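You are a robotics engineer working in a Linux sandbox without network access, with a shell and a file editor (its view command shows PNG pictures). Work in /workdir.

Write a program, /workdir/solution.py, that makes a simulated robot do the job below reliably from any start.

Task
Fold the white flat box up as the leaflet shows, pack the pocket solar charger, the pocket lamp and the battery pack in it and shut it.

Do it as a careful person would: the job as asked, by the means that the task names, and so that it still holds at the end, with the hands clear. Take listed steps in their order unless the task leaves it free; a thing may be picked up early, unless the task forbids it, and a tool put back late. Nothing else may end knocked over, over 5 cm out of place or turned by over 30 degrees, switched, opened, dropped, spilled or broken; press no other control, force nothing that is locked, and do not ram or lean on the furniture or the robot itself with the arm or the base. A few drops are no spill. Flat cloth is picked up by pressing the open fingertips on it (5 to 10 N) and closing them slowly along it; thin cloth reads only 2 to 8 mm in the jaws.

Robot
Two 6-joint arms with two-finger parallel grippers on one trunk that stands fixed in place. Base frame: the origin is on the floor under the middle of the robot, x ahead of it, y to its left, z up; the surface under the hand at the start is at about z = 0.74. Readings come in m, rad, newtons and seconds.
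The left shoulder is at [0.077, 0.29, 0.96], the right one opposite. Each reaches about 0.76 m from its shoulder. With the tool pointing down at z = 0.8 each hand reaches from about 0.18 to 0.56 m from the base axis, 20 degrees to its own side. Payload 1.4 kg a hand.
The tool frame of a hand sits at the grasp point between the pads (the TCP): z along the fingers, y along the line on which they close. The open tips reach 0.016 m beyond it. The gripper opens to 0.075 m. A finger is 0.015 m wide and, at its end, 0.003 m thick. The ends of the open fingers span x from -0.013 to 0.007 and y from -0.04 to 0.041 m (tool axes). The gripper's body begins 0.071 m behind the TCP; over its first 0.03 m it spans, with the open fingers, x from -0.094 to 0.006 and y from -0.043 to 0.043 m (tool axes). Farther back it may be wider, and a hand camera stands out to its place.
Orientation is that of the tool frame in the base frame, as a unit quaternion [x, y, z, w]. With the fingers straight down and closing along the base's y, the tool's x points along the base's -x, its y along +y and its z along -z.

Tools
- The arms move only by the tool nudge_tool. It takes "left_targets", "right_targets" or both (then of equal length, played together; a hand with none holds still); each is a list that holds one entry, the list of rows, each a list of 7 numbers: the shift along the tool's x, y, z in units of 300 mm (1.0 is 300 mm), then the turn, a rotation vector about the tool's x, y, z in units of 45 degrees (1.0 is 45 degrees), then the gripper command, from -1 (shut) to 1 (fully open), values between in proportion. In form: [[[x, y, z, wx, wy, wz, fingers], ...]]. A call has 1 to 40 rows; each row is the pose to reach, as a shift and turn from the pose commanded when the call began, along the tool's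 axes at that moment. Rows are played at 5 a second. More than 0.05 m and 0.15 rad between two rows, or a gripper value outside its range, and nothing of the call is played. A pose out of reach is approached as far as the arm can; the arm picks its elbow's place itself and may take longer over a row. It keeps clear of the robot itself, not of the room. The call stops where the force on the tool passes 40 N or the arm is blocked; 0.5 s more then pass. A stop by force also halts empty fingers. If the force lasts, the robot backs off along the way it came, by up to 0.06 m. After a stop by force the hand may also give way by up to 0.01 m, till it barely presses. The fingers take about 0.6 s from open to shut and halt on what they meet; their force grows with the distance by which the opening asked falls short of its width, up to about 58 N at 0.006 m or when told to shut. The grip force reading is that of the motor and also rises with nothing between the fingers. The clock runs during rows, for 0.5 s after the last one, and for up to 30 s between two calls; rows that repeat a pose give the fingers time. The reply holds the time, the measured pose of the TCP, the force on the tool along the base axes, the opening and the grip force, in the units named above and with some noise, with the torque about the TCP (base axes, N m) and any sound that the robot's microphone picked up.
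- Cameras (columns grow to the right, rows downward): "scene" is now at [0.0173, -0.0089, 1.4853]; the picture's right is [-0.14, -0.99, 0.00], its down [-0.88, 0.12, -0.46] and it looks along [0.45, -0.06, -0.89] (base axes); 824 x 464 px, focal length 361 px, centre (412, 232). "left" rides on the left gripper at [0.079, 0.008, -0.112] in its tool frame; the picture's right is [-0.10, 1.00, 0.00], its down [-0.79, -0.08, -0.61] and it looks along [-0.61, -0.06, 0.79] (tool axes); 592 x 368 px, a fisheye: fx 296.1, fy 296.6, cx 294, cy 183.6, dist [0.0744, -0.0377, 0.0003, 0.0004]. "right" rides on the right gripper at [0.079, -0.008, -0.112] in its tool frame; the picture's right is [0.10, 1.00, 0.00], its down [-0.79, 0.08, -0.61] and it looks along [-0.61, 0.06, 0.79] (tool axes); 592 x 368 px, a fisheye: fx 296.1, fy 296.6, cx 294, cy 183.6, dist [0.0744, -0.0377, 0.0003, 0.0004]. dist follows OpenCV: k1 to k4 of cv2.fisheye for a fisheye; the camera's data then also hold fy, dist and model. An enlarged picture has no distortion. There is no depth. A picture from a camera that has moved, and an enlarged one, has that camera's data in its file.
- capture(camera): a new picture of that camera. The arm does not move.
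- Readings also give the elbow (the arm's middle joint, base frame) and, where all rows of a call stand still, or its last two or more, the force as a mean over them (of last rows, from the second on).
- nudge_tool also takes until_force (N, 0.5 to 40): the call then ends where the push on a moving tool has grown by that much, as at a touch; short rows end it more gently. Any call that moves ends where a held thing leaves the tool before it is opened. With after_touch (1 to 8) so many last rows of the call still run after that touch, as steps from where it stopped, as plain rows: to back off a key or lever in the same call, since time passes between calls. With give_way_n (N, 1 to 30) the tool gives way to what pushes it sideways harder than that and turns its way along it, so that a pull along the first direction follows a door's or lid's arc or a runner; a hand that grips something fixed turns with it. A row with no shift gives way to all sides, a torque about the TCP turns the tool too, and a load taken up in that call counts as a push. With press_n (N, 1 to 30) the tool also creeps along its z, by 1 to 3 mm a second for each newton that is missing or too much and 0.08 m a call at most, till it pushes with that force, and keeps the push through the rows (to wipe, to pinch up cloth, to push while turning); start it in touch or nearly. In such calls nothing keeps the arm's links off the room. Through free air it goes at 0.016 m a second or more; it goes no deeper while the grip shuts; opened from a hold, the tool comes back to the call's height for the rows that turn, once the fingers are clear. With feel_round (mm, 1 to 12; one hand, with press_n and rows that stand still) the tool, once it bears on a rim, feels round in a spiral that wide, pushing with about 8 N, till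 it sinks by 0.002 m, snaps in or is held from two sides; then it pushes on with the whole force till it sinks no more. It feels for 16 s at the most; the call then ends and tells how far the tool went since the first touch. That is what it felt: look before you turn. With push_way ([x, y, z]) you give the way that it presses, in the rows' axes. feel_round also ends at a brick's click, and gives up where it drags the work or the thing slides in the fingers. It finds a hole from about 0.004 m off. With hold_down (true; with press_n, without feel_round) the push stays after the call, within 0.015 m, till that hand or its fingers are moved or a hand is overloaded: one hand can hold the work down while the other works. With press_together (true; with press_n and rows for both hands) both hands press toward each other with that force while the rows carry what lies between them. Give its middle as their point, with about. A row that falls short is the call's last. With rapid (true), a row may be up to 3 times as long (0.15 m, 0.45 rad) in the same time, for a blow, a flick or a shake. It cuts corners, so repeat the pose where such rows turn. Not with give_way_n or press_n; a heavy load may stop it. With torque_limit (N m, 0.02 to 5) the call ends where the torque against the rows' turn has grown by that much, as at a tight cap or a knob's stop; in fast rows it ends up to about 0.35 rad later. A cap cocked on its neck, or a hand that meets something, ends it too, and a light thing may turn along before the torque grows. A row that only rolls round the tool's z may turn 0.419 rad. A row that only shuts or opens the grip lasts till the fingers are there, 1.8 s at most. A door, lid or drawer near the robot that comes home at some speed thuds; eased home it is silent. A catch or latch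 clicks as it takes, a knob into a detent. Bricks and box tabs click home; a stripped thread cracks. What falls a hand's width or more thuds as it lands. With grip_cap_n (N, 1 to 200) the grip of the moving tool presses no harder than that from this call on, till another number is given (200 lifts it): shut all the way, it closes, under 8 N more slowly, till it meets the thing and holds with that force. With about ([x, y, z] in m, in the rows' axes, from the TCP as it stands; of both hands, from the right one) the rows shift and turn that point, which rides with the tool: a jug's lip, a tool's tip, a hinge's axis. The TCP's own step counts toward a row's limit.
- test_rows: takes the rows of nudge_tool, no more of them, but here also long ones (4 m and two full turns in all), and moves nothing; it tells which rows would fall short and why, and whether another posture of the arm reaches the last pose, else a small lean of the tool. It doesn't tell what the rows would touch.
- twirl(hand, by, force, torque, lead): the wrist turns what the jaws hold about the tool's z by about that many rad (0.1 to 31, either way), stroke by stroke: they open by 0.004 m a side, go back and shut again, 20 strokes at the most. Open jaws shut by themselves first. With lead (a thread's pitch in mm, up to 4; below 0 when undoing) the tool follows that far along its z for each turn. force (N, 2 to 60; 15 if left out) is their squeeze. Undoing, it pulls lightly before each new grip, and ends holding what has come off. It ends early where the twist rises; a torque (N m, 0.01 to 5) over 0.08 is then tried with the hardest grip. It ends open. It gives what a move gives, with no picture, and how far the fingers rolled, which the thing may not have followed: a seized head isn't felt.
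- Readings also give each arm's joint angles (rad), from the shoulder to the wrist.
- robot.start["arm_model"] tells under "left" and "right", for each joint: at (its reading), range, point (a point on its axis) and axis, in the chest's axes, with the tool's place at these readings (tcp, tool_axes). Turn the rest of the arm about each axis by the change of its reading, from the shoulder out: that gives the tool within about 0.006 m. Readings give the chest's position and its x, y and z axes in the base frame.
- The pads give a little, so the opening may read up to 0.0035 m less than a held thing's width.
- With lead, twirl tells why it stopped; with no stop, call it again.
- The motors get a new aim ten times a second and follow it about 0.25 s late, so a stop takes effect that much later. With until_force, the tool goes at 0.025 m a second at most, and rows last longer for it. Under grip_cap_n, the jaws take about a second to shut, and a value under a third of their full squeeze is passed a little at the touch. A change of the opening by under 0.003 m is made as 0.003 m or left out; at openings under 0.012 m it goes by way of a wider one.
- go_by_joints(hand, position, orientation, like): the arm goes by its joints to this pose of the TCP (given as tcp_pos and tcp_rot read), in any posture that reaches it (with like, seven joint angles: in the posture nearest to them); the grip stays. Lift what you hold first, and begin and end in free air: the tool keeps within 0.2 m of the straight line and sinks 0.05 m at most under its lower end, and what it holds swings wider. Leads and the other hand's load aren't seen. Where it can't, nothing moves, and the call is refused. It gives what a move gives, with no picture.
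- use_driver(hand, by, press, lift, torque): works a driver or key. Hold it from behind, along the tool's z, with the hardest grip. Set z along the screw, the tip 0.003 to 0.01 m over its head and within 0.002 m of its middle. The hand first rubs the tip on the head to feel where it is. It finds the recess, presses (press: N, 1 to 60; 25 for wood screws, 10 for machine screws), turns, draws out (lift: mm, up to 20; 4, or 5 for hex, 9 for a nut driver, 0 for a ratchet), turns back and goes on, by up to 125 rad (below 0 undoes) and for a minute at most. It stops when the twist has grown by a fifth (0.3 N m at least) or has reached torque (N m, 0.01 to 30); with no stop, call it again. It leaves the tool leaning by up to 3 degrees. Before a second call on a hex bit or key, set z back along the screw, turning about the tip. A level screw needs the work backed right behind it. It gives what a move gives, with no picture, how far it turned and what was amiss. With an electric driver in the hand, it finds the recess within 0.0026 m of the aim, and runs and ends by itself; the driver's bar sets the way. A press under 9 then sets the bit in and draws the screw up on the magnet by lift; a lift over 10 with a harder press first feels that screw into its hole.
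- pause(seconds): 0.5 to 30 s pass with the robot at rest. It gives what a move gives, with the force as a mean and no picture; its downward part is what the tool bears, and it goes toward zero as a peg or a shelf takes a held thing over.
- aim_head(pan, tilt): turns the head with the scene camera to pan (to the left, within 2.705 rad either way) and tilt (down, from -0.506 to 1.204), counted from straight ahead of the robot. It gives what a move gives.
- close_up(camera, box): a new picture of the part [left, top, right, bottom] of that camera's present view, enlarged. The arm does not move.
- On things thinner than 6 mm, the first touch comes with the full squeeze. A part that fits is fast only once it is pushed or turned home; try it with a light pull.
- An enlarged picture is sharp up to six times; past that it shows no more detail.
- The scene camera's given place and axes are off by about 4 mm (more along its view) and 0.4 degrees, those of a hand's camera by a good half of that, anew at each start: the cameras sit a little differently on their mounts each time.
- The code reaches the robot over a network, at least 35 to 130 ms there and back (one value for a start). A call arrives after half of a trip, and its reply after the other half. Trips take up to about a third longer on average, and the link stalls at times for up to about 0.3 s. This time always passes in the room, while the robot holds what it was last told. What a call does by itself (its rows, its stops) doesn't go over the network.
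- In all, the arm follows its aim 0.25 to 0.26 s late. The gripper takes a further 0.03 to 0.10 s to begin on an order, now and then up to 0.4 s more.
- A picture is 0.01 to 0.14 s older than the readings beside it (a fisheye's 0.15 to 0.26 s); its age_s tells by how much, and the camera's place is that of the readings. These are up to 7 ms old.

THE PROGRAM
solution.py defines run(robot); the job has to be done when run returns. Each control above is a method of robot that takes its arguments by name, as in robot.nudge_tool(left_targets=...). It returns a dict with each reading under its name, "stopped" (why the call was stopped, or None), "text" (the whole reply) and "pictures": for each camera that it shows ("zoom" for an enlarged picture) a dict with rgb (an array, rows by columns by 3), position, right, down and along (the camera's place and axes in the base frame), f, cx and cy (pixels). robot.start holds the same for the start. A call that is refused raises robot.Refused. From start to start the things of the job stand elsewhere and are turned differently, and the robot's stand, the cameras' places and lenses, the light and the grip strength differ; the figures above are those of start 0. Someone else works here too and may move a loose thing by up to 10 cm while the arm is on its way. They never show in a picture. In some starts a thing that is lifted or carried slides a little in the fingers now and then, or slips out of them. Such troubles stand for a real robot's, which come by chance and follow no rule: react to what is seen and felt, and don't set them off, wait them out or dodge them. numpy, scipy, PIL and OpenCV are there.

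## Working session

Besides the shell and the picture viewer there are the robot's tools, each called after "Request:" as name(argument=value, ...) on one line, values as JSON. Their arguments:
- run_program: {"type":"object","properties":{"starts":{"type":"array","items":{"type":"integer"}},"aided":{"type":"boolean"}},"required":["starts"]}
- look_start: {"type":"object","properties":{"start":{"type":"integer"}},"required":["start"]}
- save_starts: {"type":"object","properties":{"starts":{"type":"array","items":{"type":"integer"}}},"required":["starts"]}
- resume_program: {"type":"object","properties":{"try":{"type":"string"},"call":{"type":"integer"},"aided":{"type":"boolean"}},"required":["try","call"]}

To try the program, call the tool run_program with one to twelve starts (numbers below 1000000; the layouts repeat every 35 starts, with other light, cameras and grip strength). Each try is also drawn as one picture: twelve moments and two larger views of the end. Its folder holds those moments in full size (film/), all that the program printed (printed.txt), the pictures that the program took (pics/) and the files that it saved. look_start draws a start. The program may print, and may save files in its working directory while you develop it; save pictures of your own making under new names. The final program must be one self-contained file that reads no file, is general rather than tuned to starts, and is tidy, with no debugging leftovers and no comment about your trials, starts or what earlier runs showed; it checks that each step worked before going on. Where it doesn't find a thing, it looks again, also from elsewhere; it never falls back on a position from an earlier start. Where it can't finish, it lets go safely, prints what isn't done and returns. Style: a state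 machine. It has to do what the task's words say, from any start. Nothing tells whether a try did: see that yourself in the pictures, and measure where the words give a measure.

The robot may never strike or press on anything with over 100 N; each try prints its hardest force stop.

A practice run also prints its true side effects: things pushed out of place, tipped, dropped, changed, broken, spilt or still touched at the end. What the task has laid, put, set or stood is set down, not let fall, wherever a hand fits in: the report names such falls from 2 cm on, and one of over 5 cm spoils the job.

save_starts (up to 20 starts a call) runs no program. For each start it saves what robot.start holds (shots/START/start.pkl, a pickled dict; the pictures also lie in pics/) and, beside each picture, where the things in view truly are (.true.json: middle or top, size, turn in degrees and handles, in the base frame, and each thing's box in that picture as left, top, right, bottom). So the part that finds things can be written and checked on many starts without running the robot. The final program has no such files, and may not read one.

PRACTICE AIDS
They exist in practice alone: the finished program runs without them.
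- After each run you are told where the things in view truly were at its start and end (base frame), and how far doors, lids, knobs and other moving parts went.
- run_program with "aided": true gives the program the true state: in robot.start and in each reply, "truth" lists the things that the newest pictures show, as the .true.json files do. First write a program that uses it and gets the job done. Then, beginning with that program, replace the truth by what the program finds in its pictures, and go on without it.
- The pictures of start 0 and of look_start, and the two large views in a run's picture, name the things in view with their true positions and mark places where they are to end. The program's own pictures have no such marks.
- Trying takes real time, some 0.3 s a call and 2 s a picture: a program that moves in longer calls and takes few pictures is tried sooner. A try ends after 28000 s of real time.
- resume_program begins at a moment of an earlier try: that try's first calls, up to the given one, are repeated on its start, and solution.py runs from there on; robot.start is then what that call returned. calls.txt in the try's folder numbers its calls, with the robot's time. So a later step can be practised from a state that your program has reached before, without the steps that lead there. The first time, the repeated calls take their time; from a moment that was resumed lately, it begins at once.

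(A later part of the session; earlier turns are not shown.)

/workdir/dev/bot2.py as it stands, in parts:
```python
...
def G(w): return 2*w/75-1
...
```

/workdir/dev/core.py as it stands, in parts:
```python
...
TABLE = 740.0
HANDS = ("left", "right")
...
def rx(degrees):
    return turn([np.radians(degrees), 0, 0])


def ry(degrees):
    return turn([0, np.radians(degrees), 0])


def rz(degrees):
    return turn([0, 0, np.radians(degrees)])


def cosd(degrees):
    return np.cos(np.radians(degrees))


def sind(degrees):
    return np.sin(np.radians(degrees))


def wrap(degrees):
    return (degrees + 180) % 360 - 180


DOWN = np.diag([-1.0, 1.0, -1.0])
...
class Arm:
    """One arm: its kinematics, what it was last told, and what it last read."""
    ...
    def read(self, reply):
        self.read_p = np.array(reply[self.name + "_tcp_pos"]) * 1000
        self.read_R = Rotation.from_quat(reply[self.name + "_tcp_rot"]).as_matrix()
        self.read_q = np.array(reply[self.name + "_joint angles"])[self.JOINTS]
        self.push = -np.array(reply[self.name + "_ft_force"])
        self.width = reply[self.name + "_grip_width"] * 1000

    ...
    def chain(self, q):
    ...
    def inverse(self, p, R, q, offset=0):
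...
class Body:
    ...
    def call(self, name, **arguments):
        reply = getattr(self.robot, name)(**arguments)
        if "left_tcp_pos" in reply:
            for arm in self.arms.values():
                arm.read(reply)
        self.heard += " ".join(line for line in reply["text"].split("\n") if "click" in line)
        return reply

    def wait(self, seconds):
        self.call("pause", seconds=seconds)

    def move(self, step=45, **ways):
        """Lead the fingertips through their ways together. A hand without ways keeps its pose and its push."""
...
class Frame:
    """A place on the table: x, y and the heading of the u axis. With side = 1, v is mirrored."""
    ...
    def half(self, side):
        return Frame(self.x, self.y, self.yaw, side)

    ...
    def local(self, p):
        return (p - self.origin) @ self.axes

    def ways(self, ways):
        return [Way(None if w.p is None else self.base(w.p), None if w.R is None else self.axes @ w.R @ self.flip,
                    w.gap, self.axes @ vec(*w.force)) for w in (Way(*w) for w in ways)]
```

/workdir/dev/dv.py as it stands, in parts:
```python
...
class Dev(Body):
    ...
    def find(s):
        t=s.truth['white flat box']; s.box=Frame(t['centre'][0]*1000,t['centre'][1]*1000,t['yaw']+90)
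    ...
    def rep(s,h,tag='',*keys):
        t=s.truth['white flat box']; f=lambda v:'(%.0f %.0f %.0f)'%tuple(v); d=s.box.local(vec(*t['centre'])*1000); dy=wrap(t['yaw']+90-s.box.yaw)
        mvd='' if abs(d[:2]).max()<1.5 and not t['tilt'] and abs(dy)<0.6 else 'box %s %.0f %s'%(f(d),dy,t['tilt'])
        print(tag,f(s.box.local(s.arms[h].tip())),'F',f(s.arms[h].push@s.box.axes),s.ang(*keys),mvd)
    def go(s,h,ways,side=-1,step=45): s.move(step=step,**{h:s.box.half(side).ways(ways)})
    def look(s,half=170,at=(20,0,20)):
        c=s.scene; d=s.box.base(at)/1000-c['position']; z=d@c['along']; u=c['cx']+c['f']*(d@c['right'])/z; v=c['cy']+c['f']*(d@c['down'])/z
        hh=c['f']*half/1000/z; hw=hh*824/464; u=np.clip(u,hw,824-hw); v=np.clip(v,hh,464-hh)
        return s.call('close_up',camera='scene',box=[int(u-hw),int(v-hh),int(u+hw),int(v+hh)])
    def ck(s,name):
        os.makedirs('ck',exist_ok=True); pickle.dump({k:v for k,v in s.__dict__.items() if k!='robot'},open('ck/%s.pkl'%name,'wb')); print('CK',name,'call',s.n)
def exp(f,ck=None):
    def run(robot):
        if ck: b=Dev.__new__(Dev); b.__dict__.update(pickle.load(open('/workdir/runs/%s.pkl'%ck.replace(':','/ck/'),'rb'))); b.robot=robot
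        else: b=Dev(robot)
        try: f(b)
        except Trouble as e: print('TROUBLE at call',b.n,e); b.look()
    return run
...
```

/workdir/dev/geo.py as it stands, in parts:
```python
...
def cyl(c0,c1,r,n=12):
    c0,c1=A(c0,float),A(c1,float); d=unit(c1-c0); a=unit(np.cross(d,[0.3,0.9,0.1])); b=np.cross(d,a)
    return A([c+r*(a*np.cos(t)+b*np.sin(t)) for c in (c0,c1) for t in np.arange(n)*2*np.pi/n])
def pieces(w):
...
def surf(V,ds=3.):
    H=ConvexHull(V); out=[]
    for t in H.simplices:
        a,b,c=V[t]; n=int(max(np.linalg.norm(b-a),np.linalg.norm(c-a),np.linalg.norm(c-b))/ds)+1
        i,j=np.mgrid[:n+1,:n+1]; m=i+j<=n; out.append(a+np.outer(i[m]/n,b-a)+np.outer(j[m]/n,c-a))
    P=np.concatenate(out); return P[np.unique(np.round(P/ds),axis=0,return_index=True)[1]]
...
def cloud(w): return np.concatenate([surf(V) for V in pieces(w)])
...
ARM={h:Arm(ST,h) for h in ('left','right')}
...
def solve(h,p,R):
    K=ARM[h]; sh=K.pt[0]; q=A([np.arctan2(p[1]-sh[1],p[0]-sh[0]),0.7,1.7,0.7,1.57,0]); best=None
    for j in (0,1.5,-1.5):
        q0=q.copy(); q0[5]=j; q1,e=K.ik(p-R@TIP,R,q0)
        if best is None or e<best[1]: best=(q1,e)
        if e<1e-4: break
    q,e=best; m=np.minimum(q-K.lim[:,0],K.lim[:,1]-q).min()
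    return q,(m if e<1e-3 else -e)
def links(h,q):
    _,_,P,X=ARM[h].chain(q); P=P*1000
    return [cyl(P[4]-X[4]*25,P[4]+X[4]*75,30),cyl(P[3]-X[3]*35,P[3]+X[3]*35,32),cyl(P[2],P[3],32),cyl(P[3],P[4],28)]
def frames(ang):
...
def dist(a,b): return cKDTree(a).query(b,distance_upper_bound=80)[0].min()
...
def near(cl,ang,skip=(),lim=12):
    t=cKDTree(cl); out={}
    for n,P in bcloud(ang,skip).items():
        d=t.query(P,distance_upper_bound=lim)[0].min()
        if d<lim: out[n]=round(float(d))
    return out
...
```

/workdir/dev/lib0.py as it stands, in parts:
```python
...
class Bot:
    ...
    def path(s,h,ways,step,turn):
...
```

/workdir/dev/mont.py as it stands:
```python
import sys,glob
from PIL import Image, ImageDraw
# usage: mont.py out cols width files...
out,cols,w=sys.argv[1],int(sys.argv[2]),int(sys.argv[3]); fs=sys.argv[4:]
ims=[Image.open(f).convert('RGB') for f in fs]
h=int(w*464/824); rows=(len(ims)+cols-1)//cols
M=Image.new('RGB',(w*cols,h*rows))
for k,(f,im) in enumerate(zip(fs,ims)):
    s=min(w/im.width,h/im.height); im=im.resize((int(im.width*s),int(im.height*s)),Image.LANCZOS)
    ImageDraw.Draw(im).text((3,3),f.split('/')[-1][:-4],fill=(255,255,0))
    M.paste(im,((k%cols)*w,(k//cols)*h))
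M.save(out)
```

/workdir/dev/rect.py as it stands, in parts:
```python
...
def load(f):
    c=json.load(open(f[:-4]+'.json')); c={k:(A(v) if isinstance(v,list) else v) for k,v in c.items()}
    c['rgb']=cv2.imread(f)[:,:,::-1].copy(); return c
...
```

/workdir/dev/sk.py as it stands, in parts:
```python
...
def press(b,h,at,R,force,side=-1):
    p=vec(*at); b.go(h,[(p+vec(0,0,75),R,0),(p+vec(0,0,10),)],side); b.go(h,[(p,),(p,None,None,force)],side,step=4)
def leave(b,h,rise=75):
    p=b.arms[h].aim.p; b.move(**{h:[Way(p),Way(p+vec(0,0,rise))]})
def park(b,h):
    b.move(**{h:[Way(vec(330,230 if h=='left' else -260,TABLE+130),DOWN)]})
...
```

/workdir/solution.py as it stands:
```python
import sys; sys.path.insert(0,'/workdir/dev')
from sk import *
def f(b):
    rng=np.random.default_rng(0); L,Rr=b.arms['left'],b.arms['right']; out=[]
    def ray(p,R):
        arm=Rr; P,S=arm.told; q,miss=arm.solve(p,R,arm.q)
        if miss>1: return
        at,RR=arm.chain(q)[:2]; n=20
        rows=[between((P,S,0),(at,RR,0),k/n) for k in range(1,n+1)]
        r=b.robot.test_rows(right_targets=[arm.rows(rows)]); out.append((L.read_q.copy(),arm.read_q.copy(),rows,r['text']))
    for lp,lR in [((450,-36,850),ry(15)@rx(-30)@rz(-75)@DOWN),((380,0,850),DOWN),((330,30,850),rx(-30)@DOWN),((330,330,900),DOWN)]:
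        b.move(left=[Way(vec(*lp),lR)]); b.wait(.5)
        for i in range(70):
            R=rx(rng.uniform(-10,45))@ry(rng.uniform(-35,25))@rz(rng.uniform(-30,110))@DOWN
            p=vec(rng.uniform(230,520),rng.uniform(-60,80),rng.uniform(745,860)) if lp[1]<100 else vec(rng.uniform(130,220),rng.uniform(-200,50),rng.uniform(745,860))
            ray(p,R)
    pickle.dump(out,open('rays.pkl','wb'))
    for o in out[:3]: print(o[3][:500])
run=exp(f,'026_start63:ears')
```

```bash
cd /workdir; cat > dev/rays2.py <<'E'
import sys; sys.path.insert(0,'/workdir/dev')
from dv import *
from scipy.optimize import least_squares
D=pickle.load(open('runs/031_start63/rays.pkl','rb'))
ST=pickle.load(open('shots/28/start.pkl','rb')); A={h:Arm(h,ST) for h in HANDS}
p,R,P,X=A['right'].chain(A['right'].home); print('joint points in the tool frame',(P-p)@R, X@R)
S={'arm':[],'body':[]}; free=[]
for ql,qr,rows,t in D:
    m=re.search(r'row (\d+): the arm would meet ([a-z\' ]+); short by ([\d.]+) m',t)
    if not m and 'every' not in t: continue
    k=int(m.group(1)) if m else 20; q=qr
    for r in rows[:k]: q0=q; q,_=A['right'].inverse(r[0],r[1],q)
    if not m: free.append((A['left'].chain(ql),A['right'].chain(q))); continue
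    s=min(1,float(m.group(3))*1000/np.linalg.norm(rows[1][0]-rows[0][0])); q=q+s*(q0-q)
    S['arm' if 'other' in m.group(2) else 'body'].append((A['left'].chain(ql),A['right'].chain(q)))
def skel(c,n=9):
    p,R,P,X=c; K=[P[2],P[3],P[4],P[5],p]; return [np.linspace(a,b,n) for a,b in zip(K,K[1:])]
def dd(l,r): return np.array([[np.linalg.norm(a[:,None]-b[None],axis=2).min() for b in skel(r,15)] for a in skel(l,15)])
M=np.array([dd(*s) for s in S['arm']]); print(len(M)); print(M.min(0)); print(np.percentile(M,10,0)); print(np.sort(M.min((1,2))).round())
B=np.array([[np.r_[a[np.hypot(a[:,0],a[:,1]).argmin()]] for a in skel(s[1])] for s in S['body']])
for b in B[::2]: print(b[1:].round().astype(int).tolist(), np.hypot(b[1:,0],b[1:,1]).round())
pickle.dump((S,free),open('/tmp/S.pkl','wb'))
E
python3 dev/rays2.py
```

```text
joint points in the tool frame [[ 251.7 -182.3   32.6]
 [ 234.8 -171.6   -8.3]
 [ 170.8 -130.7 -261.1]
 [ -43.8    0.4 -240.3]
 [ -77.7   20.5 -166.3]
 [ -44.    -0.  -131. ]] [[ 0.   0.  -1. ]
 [ 0.5  0.9  0. ]
 [ 0.5  0.9  0. ]
 [ 0.5  0.9  0. ]
 [ 0.9 -0.5 -0. ]
 [-0.   0.   1. ]]
102
[[ 75.5  75.1 106.9 147.8]
 [ 94.7  84.7  84.7 116.2]
 [ 94.7  81.9  80.   86.5]
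 [105.6  82.4  73.1  17. ]]
[[140.9 124.3 124.8 169.1]
 [120.5  92.8  93.2 127.1]
 [125.3  90.5  90.5 114.2]
 [141.   89.6  88.3  49.7]]
[ 17.  23.  24.  38.  40.  40.  41.  41.  44.  45.  49.  57.  59.  59.  60.  60.  60.  61.  63.  64.  65.  66.  68.  69.  71.  72.  73.  73.  73.  75.  75.  77.  80.  80.  82.  83.  83.  84.  84.
  85.  86.  87.  87.  88.  90.  90.  90.  91.  91.  91.  91.  91.  92.  93.  93.  93.  93.  93.  94.  94.  94.  94.  95.  95.  95.  96.  97.  97.  97.  97.  98. 100. 100. 100. 100. 101. 102. 102.
 103. 103. 103. 104. 105. 105. 105. 105. 105. 106. 106. 107. 108. 108. 108. 108. 110. 111. 114. 117. 118. 123. 125. 130.]
[[187, -88, 1043], [224, -26, 999], [223, -45, 949]] [207. 226. 227.]
[[199, -134, 1038], [231, -100, 939], [231, -100, 939]] [240. 252. 252.]
[[254, -178, 1036], [246, -167, 930], [176, -123, 818]] [310. 297. 215.]
[[175, -197, 1074], [212, -163, 1007], [185, -190, 829]] [263. 268. 266.]
[[202, -166, 1091], [212, -152, 983], [174, -131, 852]] [261. 261. 218.]
[[182, -151, 997], [193, -138, 985], [199, -118, 804]] [237. 238. 231.]
[[149, 10, 1055], [165, 20, 949], [165, 20, 949]] [149. 166. 166.]
[[183, -17, 1078], [198, 11, 973], [191, 12, 835]] [184. 198. 191.]
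[[252, -145, 1007], [248, -120, 906], [182, -80, 791]] [291. 275. 199.]
[[174, -195, 1021], [200, -161, 931], [184, -100, 808]] [262. 257. 209.]
[[179, -221, 1020], [228, -184, 929], [241, -120, 808]] [285. 293. 269.]
[[163, -72, 1059], [183, -27, 990], [180, -64, 953]] [178. 185. 191.]
[[259, -65, 1097], [248, -65, 989], [175, -49, 872]] [267. 256. 182.]
[[185, -147, 1037], [226, -97, 985], [217, -119, 938]] [236. 246. 248.]
[[162, -68, 1021], [162, -68, 1021], [172, -55, 907]] [175. 175. 181.]
[[281, -179, 990], [265, -162, 889], [181, -87, 809]] [333. 311. 201.]
[[176, -202, 1107], [209, -178, 1016], [209, -178, 1016]] [268. 274. 274.]
[[191, -222, 1108], [228, -204, 1007], [228, -204, 1007]] [293. 306. 306.]
[[210, -19, 1091], [210, 1, 985], [184, -6, 849]] [210. 210. 184.]
[[243, -92, 1092], [231, -77, 988], [163, -67, 868]] [260. 243. 176.]
[[177, -111, 1038], [194, -83, 1011], [192, -58, 835]] [208. 211. 200.]
[[183, -129, 1018], [206, -97, 983], [197, -121, 937]] [224. 228. 231.]
[[198, -175, 1121], [214, -167, 1013], [214, -167, 1013]] [264. 272. 272.]
[[273, -21, 1044], [253, -35, 938], [183, -67, 824]] [273. 256. 195.]
```

```bash
cd /workdir; cat > dev/chk.py <<'E'
import sys; sys.path.insert(0,'/workdir/dev')
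import geo as G
from dv import *
def hand(F,h,w):
    w=F.ways([w])[0]; q,m=G.solve(h,w.p/1000,w.R); P=G.pieces(round(w.gap)); T=lambda V:V@w.R.T+w.p
    L=np.concatenate([G.surf(V,7) for V in G.links(h,q)+[T(P[7])]])
    return T(G.cloud(round(w.gap))),L,m,q
def chk(F,ang,tag='',**ways):
    C={h:hand(F,h,w) for h,w in ways.items()}; s=tag; loc=F.half(-1).local
    for h,(cl,L,m,q) in C.items():
        al=np.r_[cl,L]; low=al[al[:,2]<915]; s+=' | %s m%.0f z%.0f x%.0f %s'%(h[0],np.degrees(m),al[:,2].min()-TABLE,low[:,0].min(),G.near(loc(al),ang))
    if len(C)>1:
        l,r=C['left'],C['right']; s+=' | hh %.0f ll %.0f'%(G.dist(l[0],r[0]),min(G.dist(l[1],np.r_[r[0],r[1]]),G.dist(r[1],l[0])))
    print(s)
E
cat > dev/c1.py <<'E'
import sys; sys.path.insert(0,'/workdir/dev')
from chk import *
F=Frame(415,-36,-1); ang=dict(s=82,fe=85,be=76)
W=lambda lean,roll=30:ry(-lean)@rx(roll)@rz(90)@DOWN
for z in (78,13,3):
  H=((35,0,z),ry(15)@rx(-30)@rz(-75)@DOWN,0)
  for zz in (100,12):
    chk(F,ang,'',left=H,right=((-162,-15,zz),W(5,0),0))
H=((35,0,3),ry(15)@rx(-30)@rz(-75)@DOWN,0)
for h,w in (('left',H),('right',((-162,-15,100),W(5,0),0))):
    q=hand(F,h,w)[3]; print(G.ARM[h].chain(q)[2]*1000)
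E
python3 dev/c1.py
```

```text
 | l m10 z75 x430 {} | r m40 z100 x213 {} | hh inf ll 66
 | l m10 z75 x430 {} | r m58 z12 x201 {} | hh inf ll inf
 | l m24 z10 x430 {'floor': 7} | r m40 z100 x213 {} | hh inf ll 65
 | l m24 z10 x430 {'floor': 7} | r m58 z12 x201 {} | hh inf ll inf
 | l m26 z-0 x430 {'floor': 1, 'lbe': 11} | r m40 z100 x213 {} | hh inf ll 65
 | l m26 z-0 x430 {'floor': 1, 'lbe': 11} | r m58 z12 x201 {} | hh inf ll inf
[[  60.   300.   919.1]
 [  76.9  289.3  960. ]
 [ 292.7  153.  1027.5]
 [ 503.2   19.9  986.8]
 [ 541.5   -4.3  916.3]
 [ 500.    -0.8  883.6]]
[[  60.  -300.   919.1]
 [  70.2 -282.8  960. ]
 [ 119.3 -201.  1206.2]
 [ 236.1   -6.7 1095.6]
 [ 258.    29.9 1023.3]
 [ 240.8   -4.   986.5]]
```

```bash
cd /workdir; python3 - <<'E'
s=open('dev/geo.py').read()
s=s.replace("cyl(P[2],P[3],32),cyl(P[3],P[4],28)]","cyl(P[2],P[3],32),cyl(P[3],P[4],28),cyl(P[2]-X[2]*45,P[2]+X[2]*45,60)]")
open('dev/geo.py','w').write(s)
E
cat > dev/c1.py <<'E'
import sys; sys.path.insert(0,'/workdir/dev')
from chk import *
ang=dict(s=82,fe=85,be=76)
W=lambda lean,roll=0:ry(-lean)@rx(roll)@rz(90)@DOWN
for F in (Frame(385,-40,-90),Frame(415,-80,-90)):
  for H in [((40,-10,3),ry(30)@rz(90)@DOWN,0),((44,-5,3),ry(35)@rx(10)@rz(80)@DOWN,0),((30,-10,3),ry(35)@rx(10)@rz(90)@DOWN,0)]:
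    print(H[0])
    chk(F,ang,'lift',right=H,left=((-153,-5,0),W(5),0))
    chk(F,{**ang,'fw':90,'wt':45,'iw':45},'over',right=H,left=((-44,-5,52),W(10,10),38))
    chk(F,{**ang,'fw':90,'wt':80,'iw':70},'down',right=H,left=((-44,-5,20),W(0,10),38))
chk(Frame(385,-46,0),ang,'pinch',left=((10,99,22),ry(-28)@DOWN,30)); chk(Frame(385,-40,-90),ang,'pinch',left=((10,99,22),ry(-28)@DOWN,30)); chk(Frame(415,-80,-90),ang,'pinch',left=((10,99,22),ry(-28)@DOWN,30))
E
python3 dev/c1.py
```

```text
(40, -10, 3)
lift | r m60 z2 x279 {'floor': 1, 'lbe': 2, 'bw': 10} | l m52 z-0 x284 {'iw': 2} | hh inf ll inf
over | r m60 z2 x279 {'floor': 1, 'lbe': 2, 'bw': 10} | l m54 z47 x260 {'fw': 5, 'wt': 5, 'iw': 2} | hh 57 ll 78
down | r m60 z2 x279 {'floor': 1, 'lbe': 2, 'bw': 10} | l m48 z19 x260 {'fw': 5, 'wt': 6, 'iw': 6} | hh 38 ll 39
(44, -5, 3)
lift | r m52 z1 x259 {'floor': 1, 'bw': 5} | l m52 z-0 x284 {'iw': 2} | hh inf ll inf
over | r m52 z1 x259 {'floor': 1, 'bw': 5} | l m54 z47 x260 {'fw': 5, 'wt': 5, 'iw': 2} | hh 68 ll inf
down | r m52 z1 x259 {'floor': 1, 'bw': 5} | l m48 z19 x260 {'fw': 5, 'wt': 6, 'iw': 6} | hh 48 ll 71
(30, -10, 3)
lift | r m52 z1 x255 {'floor': 1, 'lbe': 11} | l m52 z-0 x284 {'iw': 2} | hh inf ll inf
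over | r m52 z1 x255 {'floor': 1, 'lbe': 11} | l m54 z47 x260 {'fw': 5, 'wt': 5, 'iw': 2} | hh 56 ll 77
down | r m52 z1 x255 {'floor': 1, 'lbe': 11} | l m48 z19 x260 {'fw': 5, 'wt': 6, 'iw': 6} | hh 35 ll 54
(40, -10, 3)
lift | r m59 z2 x309 {'floor': 1, 'lbe': 2, 'bw': 10} | l m45 z-0 x314 {'iw': 2} | hh inf ll inf
over | r m59 z2 x309 {'floor': 1, 'lbe': 2, 'bw': 10} | l m46 z47 x290 {'fw': 5, 'wt': 5, 'iw': 2} | hh 57 ll 78
down | r m59 z2 x309 {'floor': 1, 'lbe': 2, 'bw': 10} | l m37 z19 x290 {'fw': 5, 'wt': 6, 'iw': 6} | hh 38 ll 45
(44, -5, 3)
lift | r m56 z1 x289 {'floor': 1, 'bw': 5} | l m45 z-0 x314 {'iw': 2} | hh inf ll inf
over | r m56 z1 x289 {'floor': 1, 'bw': 5} | l m46 z47 x290 {'fw': 5, 'wt': 5, 'iw': 2} | hh 68 ll inf
down | r m56 z1 x289 {'floor': 1, 'bw': 5} | l m37 z19 x290 {'fw': 5, 'wt': 6, 'iw': 6} | hh 48 ll 74
(30, -10, 3)
lift | r m57 z1 x285 {'floor': 1, 'lbe': 11} | l m45 z-0 x314 {'iw': 2} | hh inf ll inf
over | r m57 z1 x285 {'floor': 1, 'lbe': 11} | l m46 z47 x290 {'fw': 5, 'wt': 5, 'iw': 2} | hh 56 ll 77
down | r m57 z1 x285 {'floor': 1, 'lbe': 11} | l m37 z19 x290 {'fw': 5, 'wt': 6, 'iw': 6} | hh 35 ll 54
pinch | l m62 z19 x241 {'ls': 10}
pinch | l m44 z19 x436 {'ls': 10}
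pinch | l m-1 z19 x233 {'ls': 10}
```

```bash
cd /workdir; cat >> dev/sk.py <<'E'
def carry(b,h,to,side,tilt=28,u=10,lift=0):
    R=ry(-tilt)@DOWN; F=b.box; p=(u,-97,24)
    b.go(h,[((u,-100,90),R,30),((u,-100,24),),(p,None,0),(),(),()],side); n=int(max(abs(wrap(to[2]-F.yaw))/7,np.hypot(to[0]-F.x,to[1]-F.y)/12,2)); W=[]
    for t in np.arange(1,n+1)/n:
        G=Frame(F.x+t*(to[0]-F.x),F.y+t*(to[1]-F.y),F.yaw+t*wrap(to[2]-F.yaw),side); W+=G.ways([(p,R)])
    b.move(**{h:W+G.ways([(),(),(None,None,30),(),(),((u,-100,90),)])}); park(b,h); b.box=Frame(*to); b.look(); b.find(); print('carried',b.box.x,b.box.y,b.box.yaw,b.ang())
E
cat > dev/e23.py <<'E'
import sys; sys.path.insert(0,'/workdir/dev')
from sk import *
W=lambda lean,roll=0:ry(-lean)@rx(roll)@rz(90)@DOWN
def f(b):
    b.find(); h='left'; K=('fw','wt','iw','rfe','rs'); go=lambda w,**kw:b.go(h,w,**kw); v=-8; push=11
    carry(b,'left',(385,-50,-90),1); b.ck('B')
    press(b,'right',(32,-8,3),ry(35)@rx(10)@rz(90)@DOWN,(-4,0,-20))
    R=W(5,0)
    go([((-162,v,100),R,0),((-162,v,12),)]); b.ck('start')
    go([((-162,v,-1),R,0,(0,0,-2)),((-153,v,-1),R,0,(1,0,-3)),((-151,v,-1),R,0,(5,0,-4)),((-149,v,-1),R,0,(push,0,-3))],step=4); b.rep(h,'edge',*K)
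    lift=lambda z,f,g=0,R=R:((-55-np.sqrt(94**2-z*z),v,z),R,0,(f,0,g))
    go([lift(z,push,2) for z in (2,5,9,14)]); b.rep(h,'lift',*K)
    go([lift(20,10,1),lift(28,9,1)]); b.rep(h,'lift',*K)
    go([lift(36,8,1),lift(46,6,1,W(10,0))]); b.rep(h,'lift',*K)
    go([lift(56,5,1,W(15,0)),lift(66,4,0,W(20,0))]); b.rep(h,'lift',*K)
    def arc(a,f=3,r=78,R=W(25)):
        n=vec(sind(a),0,cosd(a)); return (vec(-56.5-r*cosd(a),v,1.5+r*sind(a))-n*4,R,0,n*f)
    go([arc(60,r=82),arc(75),arc(90)],step=15); b.rep(h,'up',*K); b.look(); b.ck('up')
    go([arc(100,7)],step=8); b.rep(h,'more',*K)
    def top(a,f=8,r=31):
        n=vec(cosd(a),0,-sind(a)); return (vec(-55+r*sind(a),v,50+r*cosd(a))-n*4,W(25-a/8),0,n*f)
    for a in (30,50,70,90,110): go([top(a)],step=8); b.rep(h,a,*K)
    b.look(); b.wait(5); go([((-30,v,80),W(10))]); b.rep(h,'off',*K); b.look(); b.ck('over')
run=exp(f,'026_start63:ears')
E
cp dev/e23.py solution.py
```

```text
(no output)
```

Request:
resume_program(try="026_start63", call=75, aided=true)

```text
start 63: the program ran to its end; ended at 223 s after 24 calls; force stops 0; side effects: pk box is still touched; picture: runs/032_start63/film.png
truly, at the start (base frame, m): white flat box middle [0.378, -0.088, 0.741], turned -90.0 degrees; pocket solar charger middle [0.356, 0.105, 0.748], turned 56.0 degrees; white flat box inside top [0.38, -0.088, 0.743], turned -90.0 degrees; pocket lamp middle [0.453, 0.107, 0.749], turned -126.0 degrees; battery pack middle [0.548, 0.113, 0.749], turned -26.0 degrees; white flat box front wall middle [0.299, -0.088, 0.741], turned to -0.0 degrees (shut 90.0, open 0.0); white flat box wall top middle [0.273, -0.088, 0.741], turned to -0.0 degrees (shut 90.0, open 0.0); white flat box inner wall middle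 [0.248, -0.088, 0.741], turned to -0.0 degrees (shut 90.0, open 0.0); white flat box right front ear middle [0.297, -0.207, 0.741], turned to -0.0 degrees (shut 90.0, open 0.0); white flat box right side middle [0.378, -0.207, 0.741], turned to 0.0 degrees (shut 90.0, open 0.0); white flat box left front ear middle [0.297, 0.031, 0.741], turned to -0.0 degrees (shut 90.0, open 0.0); white flat box back wall middle [0.458, -0.088, 0.741], turned to -0.0 degrees (shut 90.0, open 0.0); white flat box left side middle [0.378, 0.031, 0.741], turned to 0.0 degrees (shut 90.0, open 0.0); white flat box right back ear middle [0.457, -0.207, 0.741], turned to 0.0 degrees (shut 90.0, open 0.0); white flat box left back ear middle [0.457, 0.031, 0.741], turned to 0.0 degrees (shut 90.0, open 0.0); white flat box lid middle [0.532, -0.088, 0.741], turned to -0.0 degrees (shut 90.0, open 0.0)
truly, at the end (base frame, m): white flat box middle [0.383, -0.052, 0.741], turned -179.0 degrees; pocket solar charger middle [0.299, 0.162, 0.748], turned 90.0 degrees; white flat box inside top [0.383, -0.054, 0.743], turned -179.0 degrees; pocket lamp middle [0.399, 0.168, 0.749], turned -90.0 degrees; battery pack middle [0.548, 0.12, 0.749], turned -25.0 degrees; white flat box back wall middle [0.384, -0.131, 0.741], turned to 0.1 degrees (shut 90.0, open 0.0); white flat box right back ear middle [0.309, -0.113, 0.767], turned to 74.7 degrees (shut 90.0, open 0.0); white flat box left back ear middle [0.458, -0.11, 0.766], turned to 76.6 degrees (shut 90.0, open 0.0); white flat box right side middle [0.284, -0.053, 0.764], turned to 82.1 degrees (shut 90.0, open 0.0); white flat box right front ear middle [0.311, 0.007, 0.768], turned to 77.8 degrees (shut 90.0, open 0.0); white flat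 box front wall middle [0.382, 0.027, 0.742], turned to 0.3 degrees (shut 90.0, open 0.0); white flat box left front ear middle [0.453, 0.008, 0.766], turned to 77.7 degrees (shut 90.0, open 0.0); white flat box lid middle [0.385, -0.205, 0.742], turned to 0.0 degrees (shut 90.0, open 0.0); white flat box wall top middle [0.382, 0.053, 0.742], turned to -0.0 degrees (shut 90.0, open 0.0); white flat box left side middle [0.482, -0.051, 0.764], turned to 84.9 degrees (shut 90.0, open 0.0); white flat box inner wall middle [0.382, 0.079, 0.742], turned to 0.1 degrees (shut 90.0, open 0.0)
truly, parts that move: white flat box front wall turns from 90 (shut) to 0 (open) degrees: -0 at the start, -0 to 5.7 on the way, 0.3 at the end; white flat box wall top turns from 90 (shut) to 0 (open) degrees: -0 at the start, -0 to 5.9 on the way, -0 at the end; white flat box inner wall turns from 90 (shut) to 0 (open) degrees: -0 at the start, -0 to 5.3 on the way, 0.1 at the end; white flat box right front ear turns from 90 (shut) to 0 (open) degrees: -0 at the start, -0 to 78 on the way, 77.8 at the end; white flat box right side turns from 90 (shut) to 0 (open) degrees: 0 at the start, 0 to 82.1 on the way, 82.1 at the end; white flat box left front ear turns from 90 (shut) to 0 (open) degrees: -0 at the start, -0 to 77.8 on the way, 77.7 at the end; white flat box back wall turns from 90 (shut) to 0 (open) degrees: -0 at the start, -0.2 to 0.1 on the way, 0.1 at the end; white flat box left side turns from 90 (shut) to 0 (open) degrees: 0 at the start, 0 to 89.7 on the way, 84.9 at the end
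carried 383.0 -52.0 -89.0 fw 0 wt 0 iw -0 rfe 78 rs 82 lfe 78 bw 0 ls 85 rbe 75 lbe 77 lid 0 rw 0 lw 0 fl -0
CK B call 79
CK start call 82
edge (-149 -9 -1) F (13 1 -5) fw -0 wt 0 iw 0 rfe 78 rs 82 
lift (-147 -8 18) F (12 -1 -1) fw 6 wt 6 iw 5 rfe 78 rs 82 
lift (-97 -0 43) F (0 1 -1) fw 0 wt -0 iw 0 rfe 78 rs 82 
lift (-101 1 59) F (-1 -2 -0) fw 0 wt -0 iw 0 rfe 78 rs 82 
lift (-102 -4 74) F (-0 -0 0) fw 0 wt -0 iw 0 rfe 78 rs 82 
up (-46 -8 86) F (1 1 -0) fw 0 wt -0 iw 0 rfe 78 rs 82 
CK up call 89
more (-17 -6 91) F (1 1 0) fw 0 wt -0 iw 0 rfe 78 rs 82 
30 (-17 -10 80) F (0 0 -1) fw 0 wt -0 iw 0 rfe 78 rs 82 
50 (-21 -12 64) F (2 0 -1) fw 0 wt -0 iw 0 rfe 78 rs 82 
70 (-32 -16 44) F (2 1 1) fw 0 wt -0 iw 0 rfe 78 rs 82 
90 (-45 -20 28) F (1 2 -1) fw 0 wt -0 iw 0 rfe 78 rs 82 
110 (-61 -23 17) F (1 2 0) fw 0 wt -0 iw 0 rfe 78 rs 82 
off (-33 -6 80) F (-0 0 0) fw 0 wt -0 iw 0 rfe 78 rs 82 
CK over call 99
```

```bash
cd /workdir; cat > dev/e24.py <<'E'
import sys; sys.path.insert(0,'/workdir/dev')
from sk import *
W=lambda lean,roll=0:ry(-lean)@rx(roll)@rz(90)@DOWN
def f(b):
    b.find(); h='left'; K=('fw','wt','iw','rfe','rs'); go=lambda w,**kw:b.go(h,w,**kw); v=-8
    b.go('right',[((-59,-64,90),W(0),30),((-59,-64,28),),(None,None,0),(),(),()]); b.go('right',[((-59,-64,54),)],step=10)
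    R=W(35); go([((-175,v,100),R,0),((-170,v,10),)]); b.look(); print([(k,b.box.local(vec(*b.truth[k]['centre'])*1000)) for k in ('inner wall','white flat box')],b.ang(*K))
    go([((-165,v,0),R,0,(0,0,-1)),((-140,v,0),R,0,(1,0,-1))],step=8); b.rep(h,'under',*K)
    b.go('right',[((-59,-64,30),),(),(None,None,30),(),(),((-59,-64,90),)],step=12)
    press(b,'right',(32,-8,3),ry(35)@rx(10)@rz(90)@DOWN,(-4,0,-20)); b.look(); b.rep(h,'held',*K); b.ck('under')
    def arc(a,f=3,r=78,R=W(30)):
        n=vec(sind(a),0,cosd(a)); return (vec(-56.5-r*cosd(a),v,1.5+r*sind(a))-n*4,R,0,n*f)
    go([arc(15,r=80),arc(30),arc(45)],step=12); b.rep(h,'up',*K)
    go([arc(60),arc(75),arc(90)],step=15); b.rep(h,'up',*K); b.look(); b.ck('up')
    go([arc(100,7)],step=8); b.rep(h,'more',*K)
    def top(a,f=8,r=31):
        n=vec(cosd(a),0,-sind(a)); return (vec(-55+r*sind(a),v,50+r*cosd(a))-n*4,W(30-a/8),0,n*f)
    for a in (30,50,70,90,110): go([top(a)],step=8); b.rep(h,a,*K)
    b.look(); b.wait(5); go([((-30,v,80),W(10))]); b.rep(h,'off',*K); b.look(); b.ck('over')
run=exp(f,'032_start63:B')
E
cp dev/e24.py solution.py
```

```text
(no output)
```

Request:
resume_program(try="032_start63", call=79, aided=true)

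```text
start 63: the program ran to its end; ended at 228 s after 22 calls; force stops 0; side effects: pk box is still touched; pk box inner is still touched; picture: runs/033_start63/film.png
truly, at the start (base frame, m): white flat box middle [0.378, -0.088, 0.741], turned -90.0 degrees; pocket solar charger middle [0.356, 0.105, 0.748], turned 56.0 degrees; white flat box inside top [0.38, -0.088, 0.743], turned -90.0 degrees; pocket lamp middle [0.453, 0.107, 0.749], turned -126.0 degrees; battery pack middle [0.548, 0.113, 0.749], turned -26.0 degrees; white flat box front wall middle [0.299, -0.088, 0.741], turned to -0.0 degrees (shut 90.0, open 0.0); white flat box wall top middle [0.273, -0.088, 0.741], turned to -0.0 degrees (shut 90.0, open 0.0); white flat box inner wall middle [0.248, -0.088, 0.741], turned to -0.0 degrees (shut 90.0, open 0.0); white flat box right front ear middle [0.297, -0.207, 0.741], turned to -0.0 degrees (shut 90.0, open 0.0); white flat box right side middle [0.378, -0.207, 0.741], turned to 0.0 degrees (shut 90.0, open 0.0); white flat box left front ear middle [0.297, 0.031, 0.741], turned to -0.0 degrees (shut 90.0, open 0.0); white flat box back wall middle [0.458, -0.088, 0.741], turned to -0.0 degrees (shut 90.0, open 0.0); white flat box left side middle [0.378, 0.031, 0.741], turned to 0.0 degrees (shut 90.0, open 0.0); white flat box right back ear middle [0.457, -0.207, 0.741], turned to 0.0 degrees (shut 90.0, open 0.0); white flat box left back ear middle [0.457, 0.031, 0.741], turned to 0.0 degrees (shut 90.0, open 0.0); white flat box lid middle [0.532, -0.088, 0.741], turned to -0.0 degrees (shut 90.0, open 0.0)
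truly, at the end (base frame, m): white flat box middle [0.373, -0.06, 0.741], turned 174.0 degrees; pocket solar charger middle [0.299, 0.162, 0.748], turned 90.0 degrees; white flat box inside top [0.372, -0.062, 0.743], turned 174.0 degrees; pocket lamp middle [0.399, 0.168, 0.749], turned -90.0 degrees; battery pack middle [0.548, 0.12, 0.749], turned -25.0 degrees; white flat box inner wall middle [0.378, -0.008, 0.804], turned to 2.1 degrees (shut 90.0, open 0.0); white flat box back wall middle [0.365, -0.139, 0.741], turned to 0.2 degrees (shut 90.0, open 0.0); white flat box wall top middle [0.379, 0.01, 0.786], turned to 63.8 degrees (shut 90.0, open 0.0); white flat box front wall middle [0.379, 0.004, 0.763], turned to 68.6 degrees (shut 90.0, open 0.0); white flat box left back ear middle [0.44, -0.126, 0.766], turned to 76.6 degrees (shut 90.0, open 0.0); white flat box right back ear middle [0.294, -0.113, 0.765], turned to 74.5 degrees (shut 90.0, open 0.0); white flat box right front ear middle [0.309, 0.001, 0.766], turned to 87.0 degrees (shut 90.0, open 0.0); white flat box left front ear middle [0.447, -0.012, 0.766], turned to 86.6 degrees (shut 90.0, open 0.0); white flat box left side middle [0.47, -0.07, 0.764], turned to 85.5 degrees (shut 90.0, open 0.0); white flat box right side middle [0.275, -0.051, 0.764], turned to 86.6 degrees (shut 90.0, open 0.0); white flat box lid middle [0.358, -0.213, 0.742], turned to 0.4 degrees (shut 90.0, open 0.0)
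truly, parts that move: white flat box front wall turns from 90 (shut) to 0 (open) degrees: -0 at the start, -0 to 93.1 on the way, 68.6 at the end; white flat box wall top turns from 90 (shut) to 0 (open) degrees: -0 at the start, -0 to 94.1 on the way, 63.8 at the end; white flat box inner wall turns from 90 (shut) to 0 (open) degrees: -0 at the start, -0 to 13.4 on the way, 2.1 at the end; white flat box right front ear turns from 90 (shut) to 0 (open) degrees: -0 at the start, -0 to 105.5 on the way, 87 at the end; white flat box right side turns from 90 (shut) to 0 (open) degrees: 0 at the start, 0 to 90 on the way, 86.6 at the end; white flat box left front ear turns from 90 (shut) to 0 (open) degrees: -0 at the start, -0 to 106.1 on the way, 86.6 at the end; white flat box back wall turns from 90 (shut) to 0 (open) degrees: -0 at the start, -0.2 to 0.7 on the way, 0.2 at the end; white flat box left side turns from 90 (shut) to 0 (open) degrees: 0 at the start, 0 to 90 on the way, 85.5 at the end
[('inner wall', array([-132. ,    3.3,   16. ])), ('white flat box', array([-2.1, -3. , 15. ]))] fw 1 wt 0 iw -0 rfe 87 rs 76
under (-141 -6 -0) F (1 -0 -1) fw 1 wt 0 iw -0 rfe 84 rs 76 box (6 -8 15) -5 7
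held (-141 -6 -0) F (1 -0 -0) fw 5 wt 2 iw 2 rfe 78 rs 82 box (8 -10 1) -7 0
CK under call 88
up (-114 -8 56) F (3 1 1) fw 37 wt 9 iw 8 rfe 78 rs 82 box (8 -10 1) -7 0
up (-56 -12 82) F (3 2 -2) fw 81 wt 7 iw 6 rfe 87 rs 79 box (8 -10 1) -7 0
CK up call 91
more (-30 -4 90) F (4 1 -2) fw 92 wt 11 iw 10 rfe 99 rs 79 box (8 -10 1) -7 0
30 (-24 -5 87) F (3 1 -2) fw 93 wt 14 iw 12 rfe 106 rs 79 box (8 -10 1) -7 0
50 (-18 -6 79) F (2 -0 -4) fw 93 wt 26 iw 13 rfe 105 rs 79 box (8 -10 1) -7 0
70 (-19 -7 66) F (-1 -2 -5) fw 93 wt 42 iw 12 rfe 102 rs 78 box (8 -10 1) -7 0
90 (-20 -9 56) F (1 1 -7) fw 91 wt 57 iw 12 rfe 101 rs 82 box (8 -10 1) -7 0
110 (-29 -7 44) F (-2 -1 -7) fw 78 wt 94 iw 12 rfe 89 rs 90 box (8 -10 1) -7 0
off (-33 -10 79) F (1 -0 -0) fw 69 wt 64 iw 2 rfe 87 rs 87 box (8 -10 1) -7 0
CK over call 101
```

```bash
cd /workdir; python3 dev/mont.py pics/a.png 2 700 $(ls runs/033_start63/pics/*zoom.png | tail -4)
```

```text
(no output)
```

View /workdir/pics/a.png

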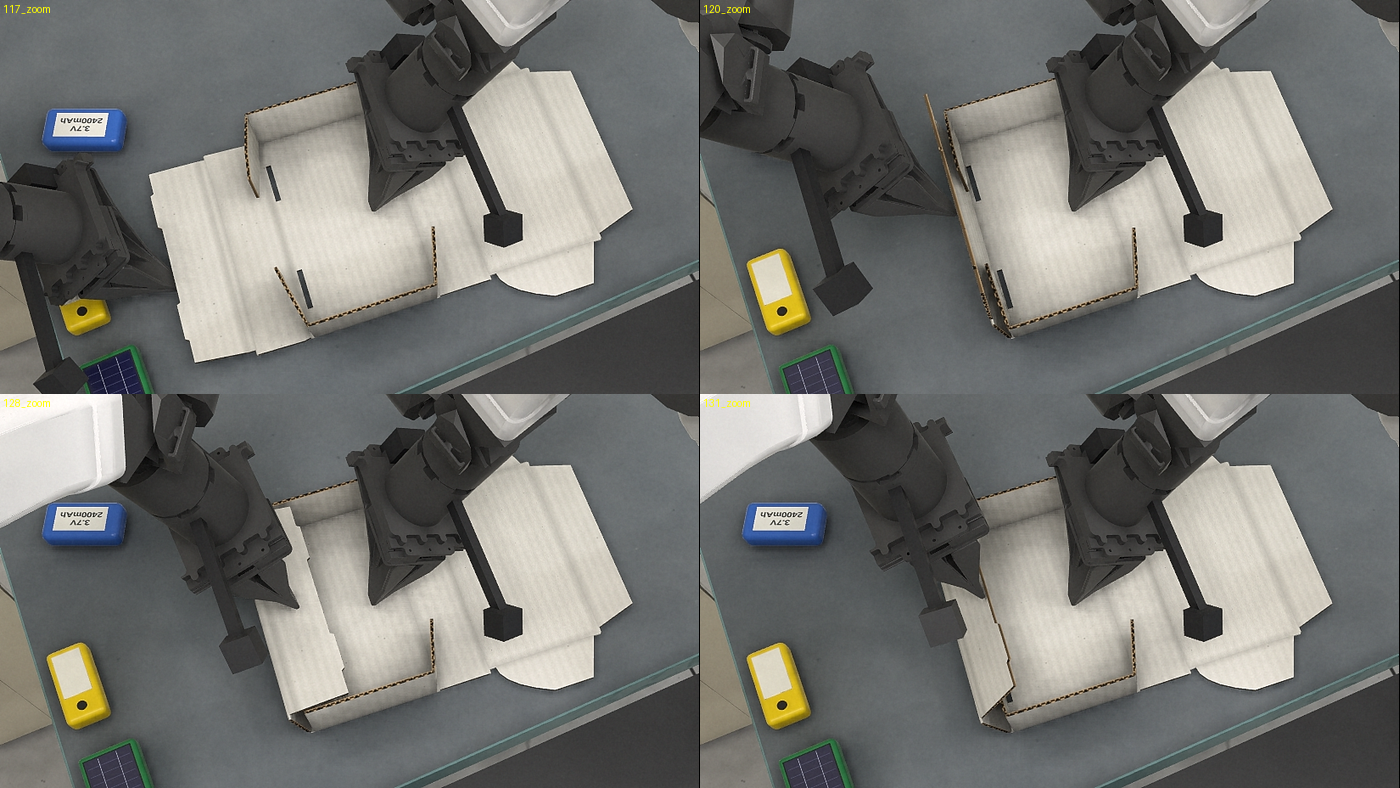

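```bash
cd /workdir; cat > dev/e25.py <<'E'
import sys; sys.path.insert(0,'/workdir/dev')
from sk import *
W=lambda lean,roll=0:ry(-lean)@rx(roll)@rz(90)@DOWN
def f(b):
    b.find(); h='left'; K=('fw','wt','iw','rfe','rs'); go=lambda w,**kw:b.go(h,w,**kw); v=-3
    def far(p,lean,gap,F): return (vec(*p)-(gap/2+1.5)*vec(cosd(lean),0,sind(lean)),W(lean),gap,F)
    def top(a,lean,f,r=32,gap=44):
        n=vec(cosd(a),0,-sind(a)); return far(vec(-55+r*sind(a),v,48+r*cosd(a))-n*3,lean,gap,n*f)
    go([top(-10,30,3,gap=g) for g in (10,20,32,44)]); b.rep(h,'open',*K)
    go([top(a,l,f) for a,l,f in ((10,28,5),(30,26,6),(50,24,7),(70,22,7))],step=8); b.rep(h,70,*K)
    go([top(90,20,7)],step=8); b.rep(h,90,*K)
    go([far((-22,v,35),15,44,(0,0,-7))],step=6); b.rep(h,'z35',*K)
    go([far((-22,v,20),8,44,(0,0,-6))],step=6); b.rep(h,'z20',*K); b.look()
    for g,u,fz in ((36,-26,-5),(26,-34,-4),(16,-42,-2)): go([far((u,v,20),g/8,g,(0,0,fz)),(None,None,None,(0,0,fz))]); b.rep(h,g,*K)
    go([((-53,v,20),W(0),0),(),(),()]); b.rep(h,b.arms[h].width,*K); b.look(); b.wait(2)
    go([(None,None,36),(),()]); b.rep(h,'open',*K); go([((-53,v,90),)]); leave(b,'right'); park(b,h); park(b,'right'); b.look(); print(b.ang()); b.ck('front')
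run=exp(f,'033_start63:up')
E
cp dev/e25.py solution.py; cat runs/033_start63/calls.txt | sed -n '1p;88,93p'
```

```text
1 1.8 s nudge_tool
88 212.3 s close_up
89 214.1 s nudge_tool
90 215.8 s nudge_tool
91 215.8 s close_up
92 216.8 s nudge_tool
93 217.6 s nudge_tool
```

Request:
resume_program(try="033_start63", call=91, aided=true)

```text
start 63: the program ran to its end; ended at 237 s after 18 calls; force stops 0; side effects: none; picture: runs/034_start63/film.png
truly, at the start (base frame, m): white flat box middle [0.378, -0.088, 0.741], turned -90.0 degrees; pocket solar charger middle [0.356, 0.105, 0.748], turned 56.0 degrees; white flat box inside top [0.38, -0.088, 0.743], turned -90.0 degrees; pocket lamp middle [0.453, 0.107, 0.749], turned -126.0 degrees; battery pack middle [0.548, 0.113, 0.749], turned -26.0 degrees; white flat box front wall middle [0.299, -0.088, 0.741], turned to -0.0 degrees (shut 90.0, open 0.0); white flat box wall top middle [0.273, -0.088, 0.741], turned to -0.0 degrees (shut 90.0, open 0.0); white flat box inner wall middle [0.248, -0.088, 0.741], turned to -0.0 degrees (shut 90.0, open 0.0); white flat box right front ear middle [0.297, -0.207, 0.741], turned to -0.0 degrees (shut 90.0, open 0.0); white flat box right side middle [0.378, -0.207, 0.741], turned to 0.0 degrees (shut 90.0, open 0.0); white flat box left front ear middle [0.297, 0.031, 0.741], turned to -0.0 degrees (shut 90.0, open 0.0); white flat box back wall middle [0.458, -0.088, 0.741], turned to -0.0 degrees (shut 90.0, open 0.0); white flat box left side middle [0.378, 0.031, 0.741], turned to 0.0 degrees (shut 90.0, open 0.0); white flat box right back ear middle [0.457, -0.207, 0.741], turned to 0.0 degrees (shut 90.0, open 0.0); white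 flat box left back ear middle [0.457, 0.031, 0.741], turned to 0.0 degrees (shut 90.0, open 0.0); white flat box lid middle [0.532, -0.088, 0.741], turned to -0.0 degrees (shut 90.0, open 0.0)
truly, at the end (base frame, m): white flat box middle [0.373, -0.06, 0.741], turned 174.0 degrees; pocket solar charger middle [0.299, 0.162, 0.748], turned 90.0 degrees; white flat box inside top [0.372, -0.062, 0.743], turned 174.0 degrees; pocket lamp middle [0.399, 0.168, 0.749], turned -90.0 degrees; battery pack middle [0.548, 0.12, 0.749], turned -25.0 degrees; white flat box lid flap middle [0.351, -0.282, 0.742], turned to 0.0 degrees (shut 90.0, open 0.0); white flat box lid middle [0.358, -0.213, 0.742], turned to -0.0 degrees (shut 90.0, open 0.0); white flat box right lid wing middle [0.25, -0.205, 0.742], turned to 0.0 degrees (shut 90.0, open 0.0); white flat box back wall middle [0.365, -0.139, 0.742], turned to 0.1 degrees (shut 90.0, open 0.0); white flat box right back ear middle [0.293, -0.113, 0.766], turned to 74.5 degrees (shut 90.0, open 0.0); white flat box left lid wing middle [0.465, -0.226, 0.742], turned to 0.1 degrees (shut 90.0, open 0.0); white flat box left back ear middle [0.44, -0.126, 0.766], turned to 76.5 degrees (shut 90.0, open 0.0); white flat box wall top middle [0.381, 0.024, 0.779], turned to 54.8 degrees (shut 90.0, open 0.0); white flat box inner wall middle [0.379, 0.005, 0.795], turned to 40.6 degrees (shut 90.0, open 0.0); white flat box right side middle [0.275, -0.051, 0.764], turned to 85.4 degrees (shut 90.0, open 0.0); white flat box right front ear middle [0.308, 0.003, 0.766], turned to 83.2 degrees (shut 90.0, open 0.0)
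truly, parts that move: white flat box front wall turns from 90 (shut) to 0 (open) degrees: -0 at the start, -0 to 92.8 on the way, 49.3 at the end; white flat box wall top turns from 90 (shut) to 0 (open) degrees: -0 at the start, -0 to 97.7 on the way, 54.8 at the end; white flat box inner wall turns from 90 (shut) to 0 (open) degrees: -0 at the start, -0 to 76.9 on the way, 40.6 at the end; white flat box right front ear turns from 90 (shut) to 0 (open) degrees: -0 at the start, -0 to 104.5 on the way, 83.2 at the end; white flat box right side turns from 90 (shut) to 0 (open) degrees: 0 at the start, 0 to 90.2 on the way, 85.4 at the end; white flat box left front ear turns from 90 (shut) to 0 (open) degrees: -0 at the start, -0 to 104.5 on the way, 82.4 at the end; white flat box back wall turns from 90 (shut) to 0 (open) degrees: -0 at the start, -0.2 to 1.7 on the way, 0.1 at the end; white flat box left side turns from 90 (shut) to 0 (open) degrees: 0 at the start, 0 to 90.2 on the way, 84.4 at the end
open (-72 -3 76) F (1 -0 -1) fw 89 wt 6 iw 5 rfe 89 rs 79 
70 (-39 -4 54) F (-1 0 -6) fw 93 wt 49 iw 13 rfe 104 rs 79 
90 (-40 -4 44) F (0 2 -6) fw 88 wt 69 iw 13 rfe 99 rs 84 
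z35 (-42 -5 28) F (1 1 -6) fw 87 wt 98 iw 14 rfe 90 rs 90 
z20 (-42 -4 19) F (0 1 -4) fw 88 wt 98 iw 31 rfe 90 rs 90 
36 (-41 -4 18) F (0 1 -4) fw 88 wt 98 iw 36 rfe 90 rs 90 
26 (-46 -3 18) F (1 0 -3) fw 88 wt 98 iw 49 rfe 90 rs 90 
16 (-48 -5 18) F (2 3 -0) fw 89 wt 97 iw 62 rfe 90 rs 90 
17.2 (-48 -4 21) F (3 1 0) fw 88 wt 88 iw 74 rfe 90 rs 90 box (0 0 3) 0 2
open (-48 -4 21) F (0 1 -3) fw 87 wt 82 iw 61 rfe 89 rs 90 
fw 49 wt 55 iw 41 rfe 83 rs 85 lfe 82 bw 0 ls 84 rbe 74 lbe 76 lid -0 rw 0 lw 0 fl 0
CK front call 109
```

```bash
cd /workdir; python3 - <<'E'
s=open('dev/e25.py').read()
i=s.index("    for g,u,fz in")
s=s[:i]+'''    for g,u,fz in ((36,-26,-5),(26,-34,-4),(18,-40,-2)): go([far((u,v,20),g/8,g,(0,0,fz))])
    b.ck('half')
    def rep(t):
        r=b.call('pause',seconds=2); print(r['left_gripper_force'],end=' '); b.rep(h,'%s w%.1f'%(t,b.arms[h].width),*K)
    go([((-47,v,14),W(0),22),((-47,v,8),W(0),22)]); rep('low')
    for g in (18,14): go([((-58+g/2,v,8),W(0),g)]); rep(g)
    go([((-52,v,8),W(0),0),(),(),()]); rep('shut'); rep('wait'); b.look(70,(-50,50,15))
    go([((-52,v,8),W(10),0)]); rep('back'); go([((-52,v,8),W(-8),0)]); rep('fwd')
    go([((-52,v,8),W(0),0,(0,0,-15))]); rep('down'); b.look(70,(-50,50,15))
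    go([(),(None,None,36),(),()]); b.rep(h,'open',*K); go([((-53,v,90),)]); leave(b,'right'); park(b,h); park(b,'right'); b.look(); print(b.ang()); b.ck('front')
run=exp(f,'033_start63:up')
'''
open('dev/e26.py','w').write(s)
E
cp dev/e26.py solution.py
```

```text
(no output)
```

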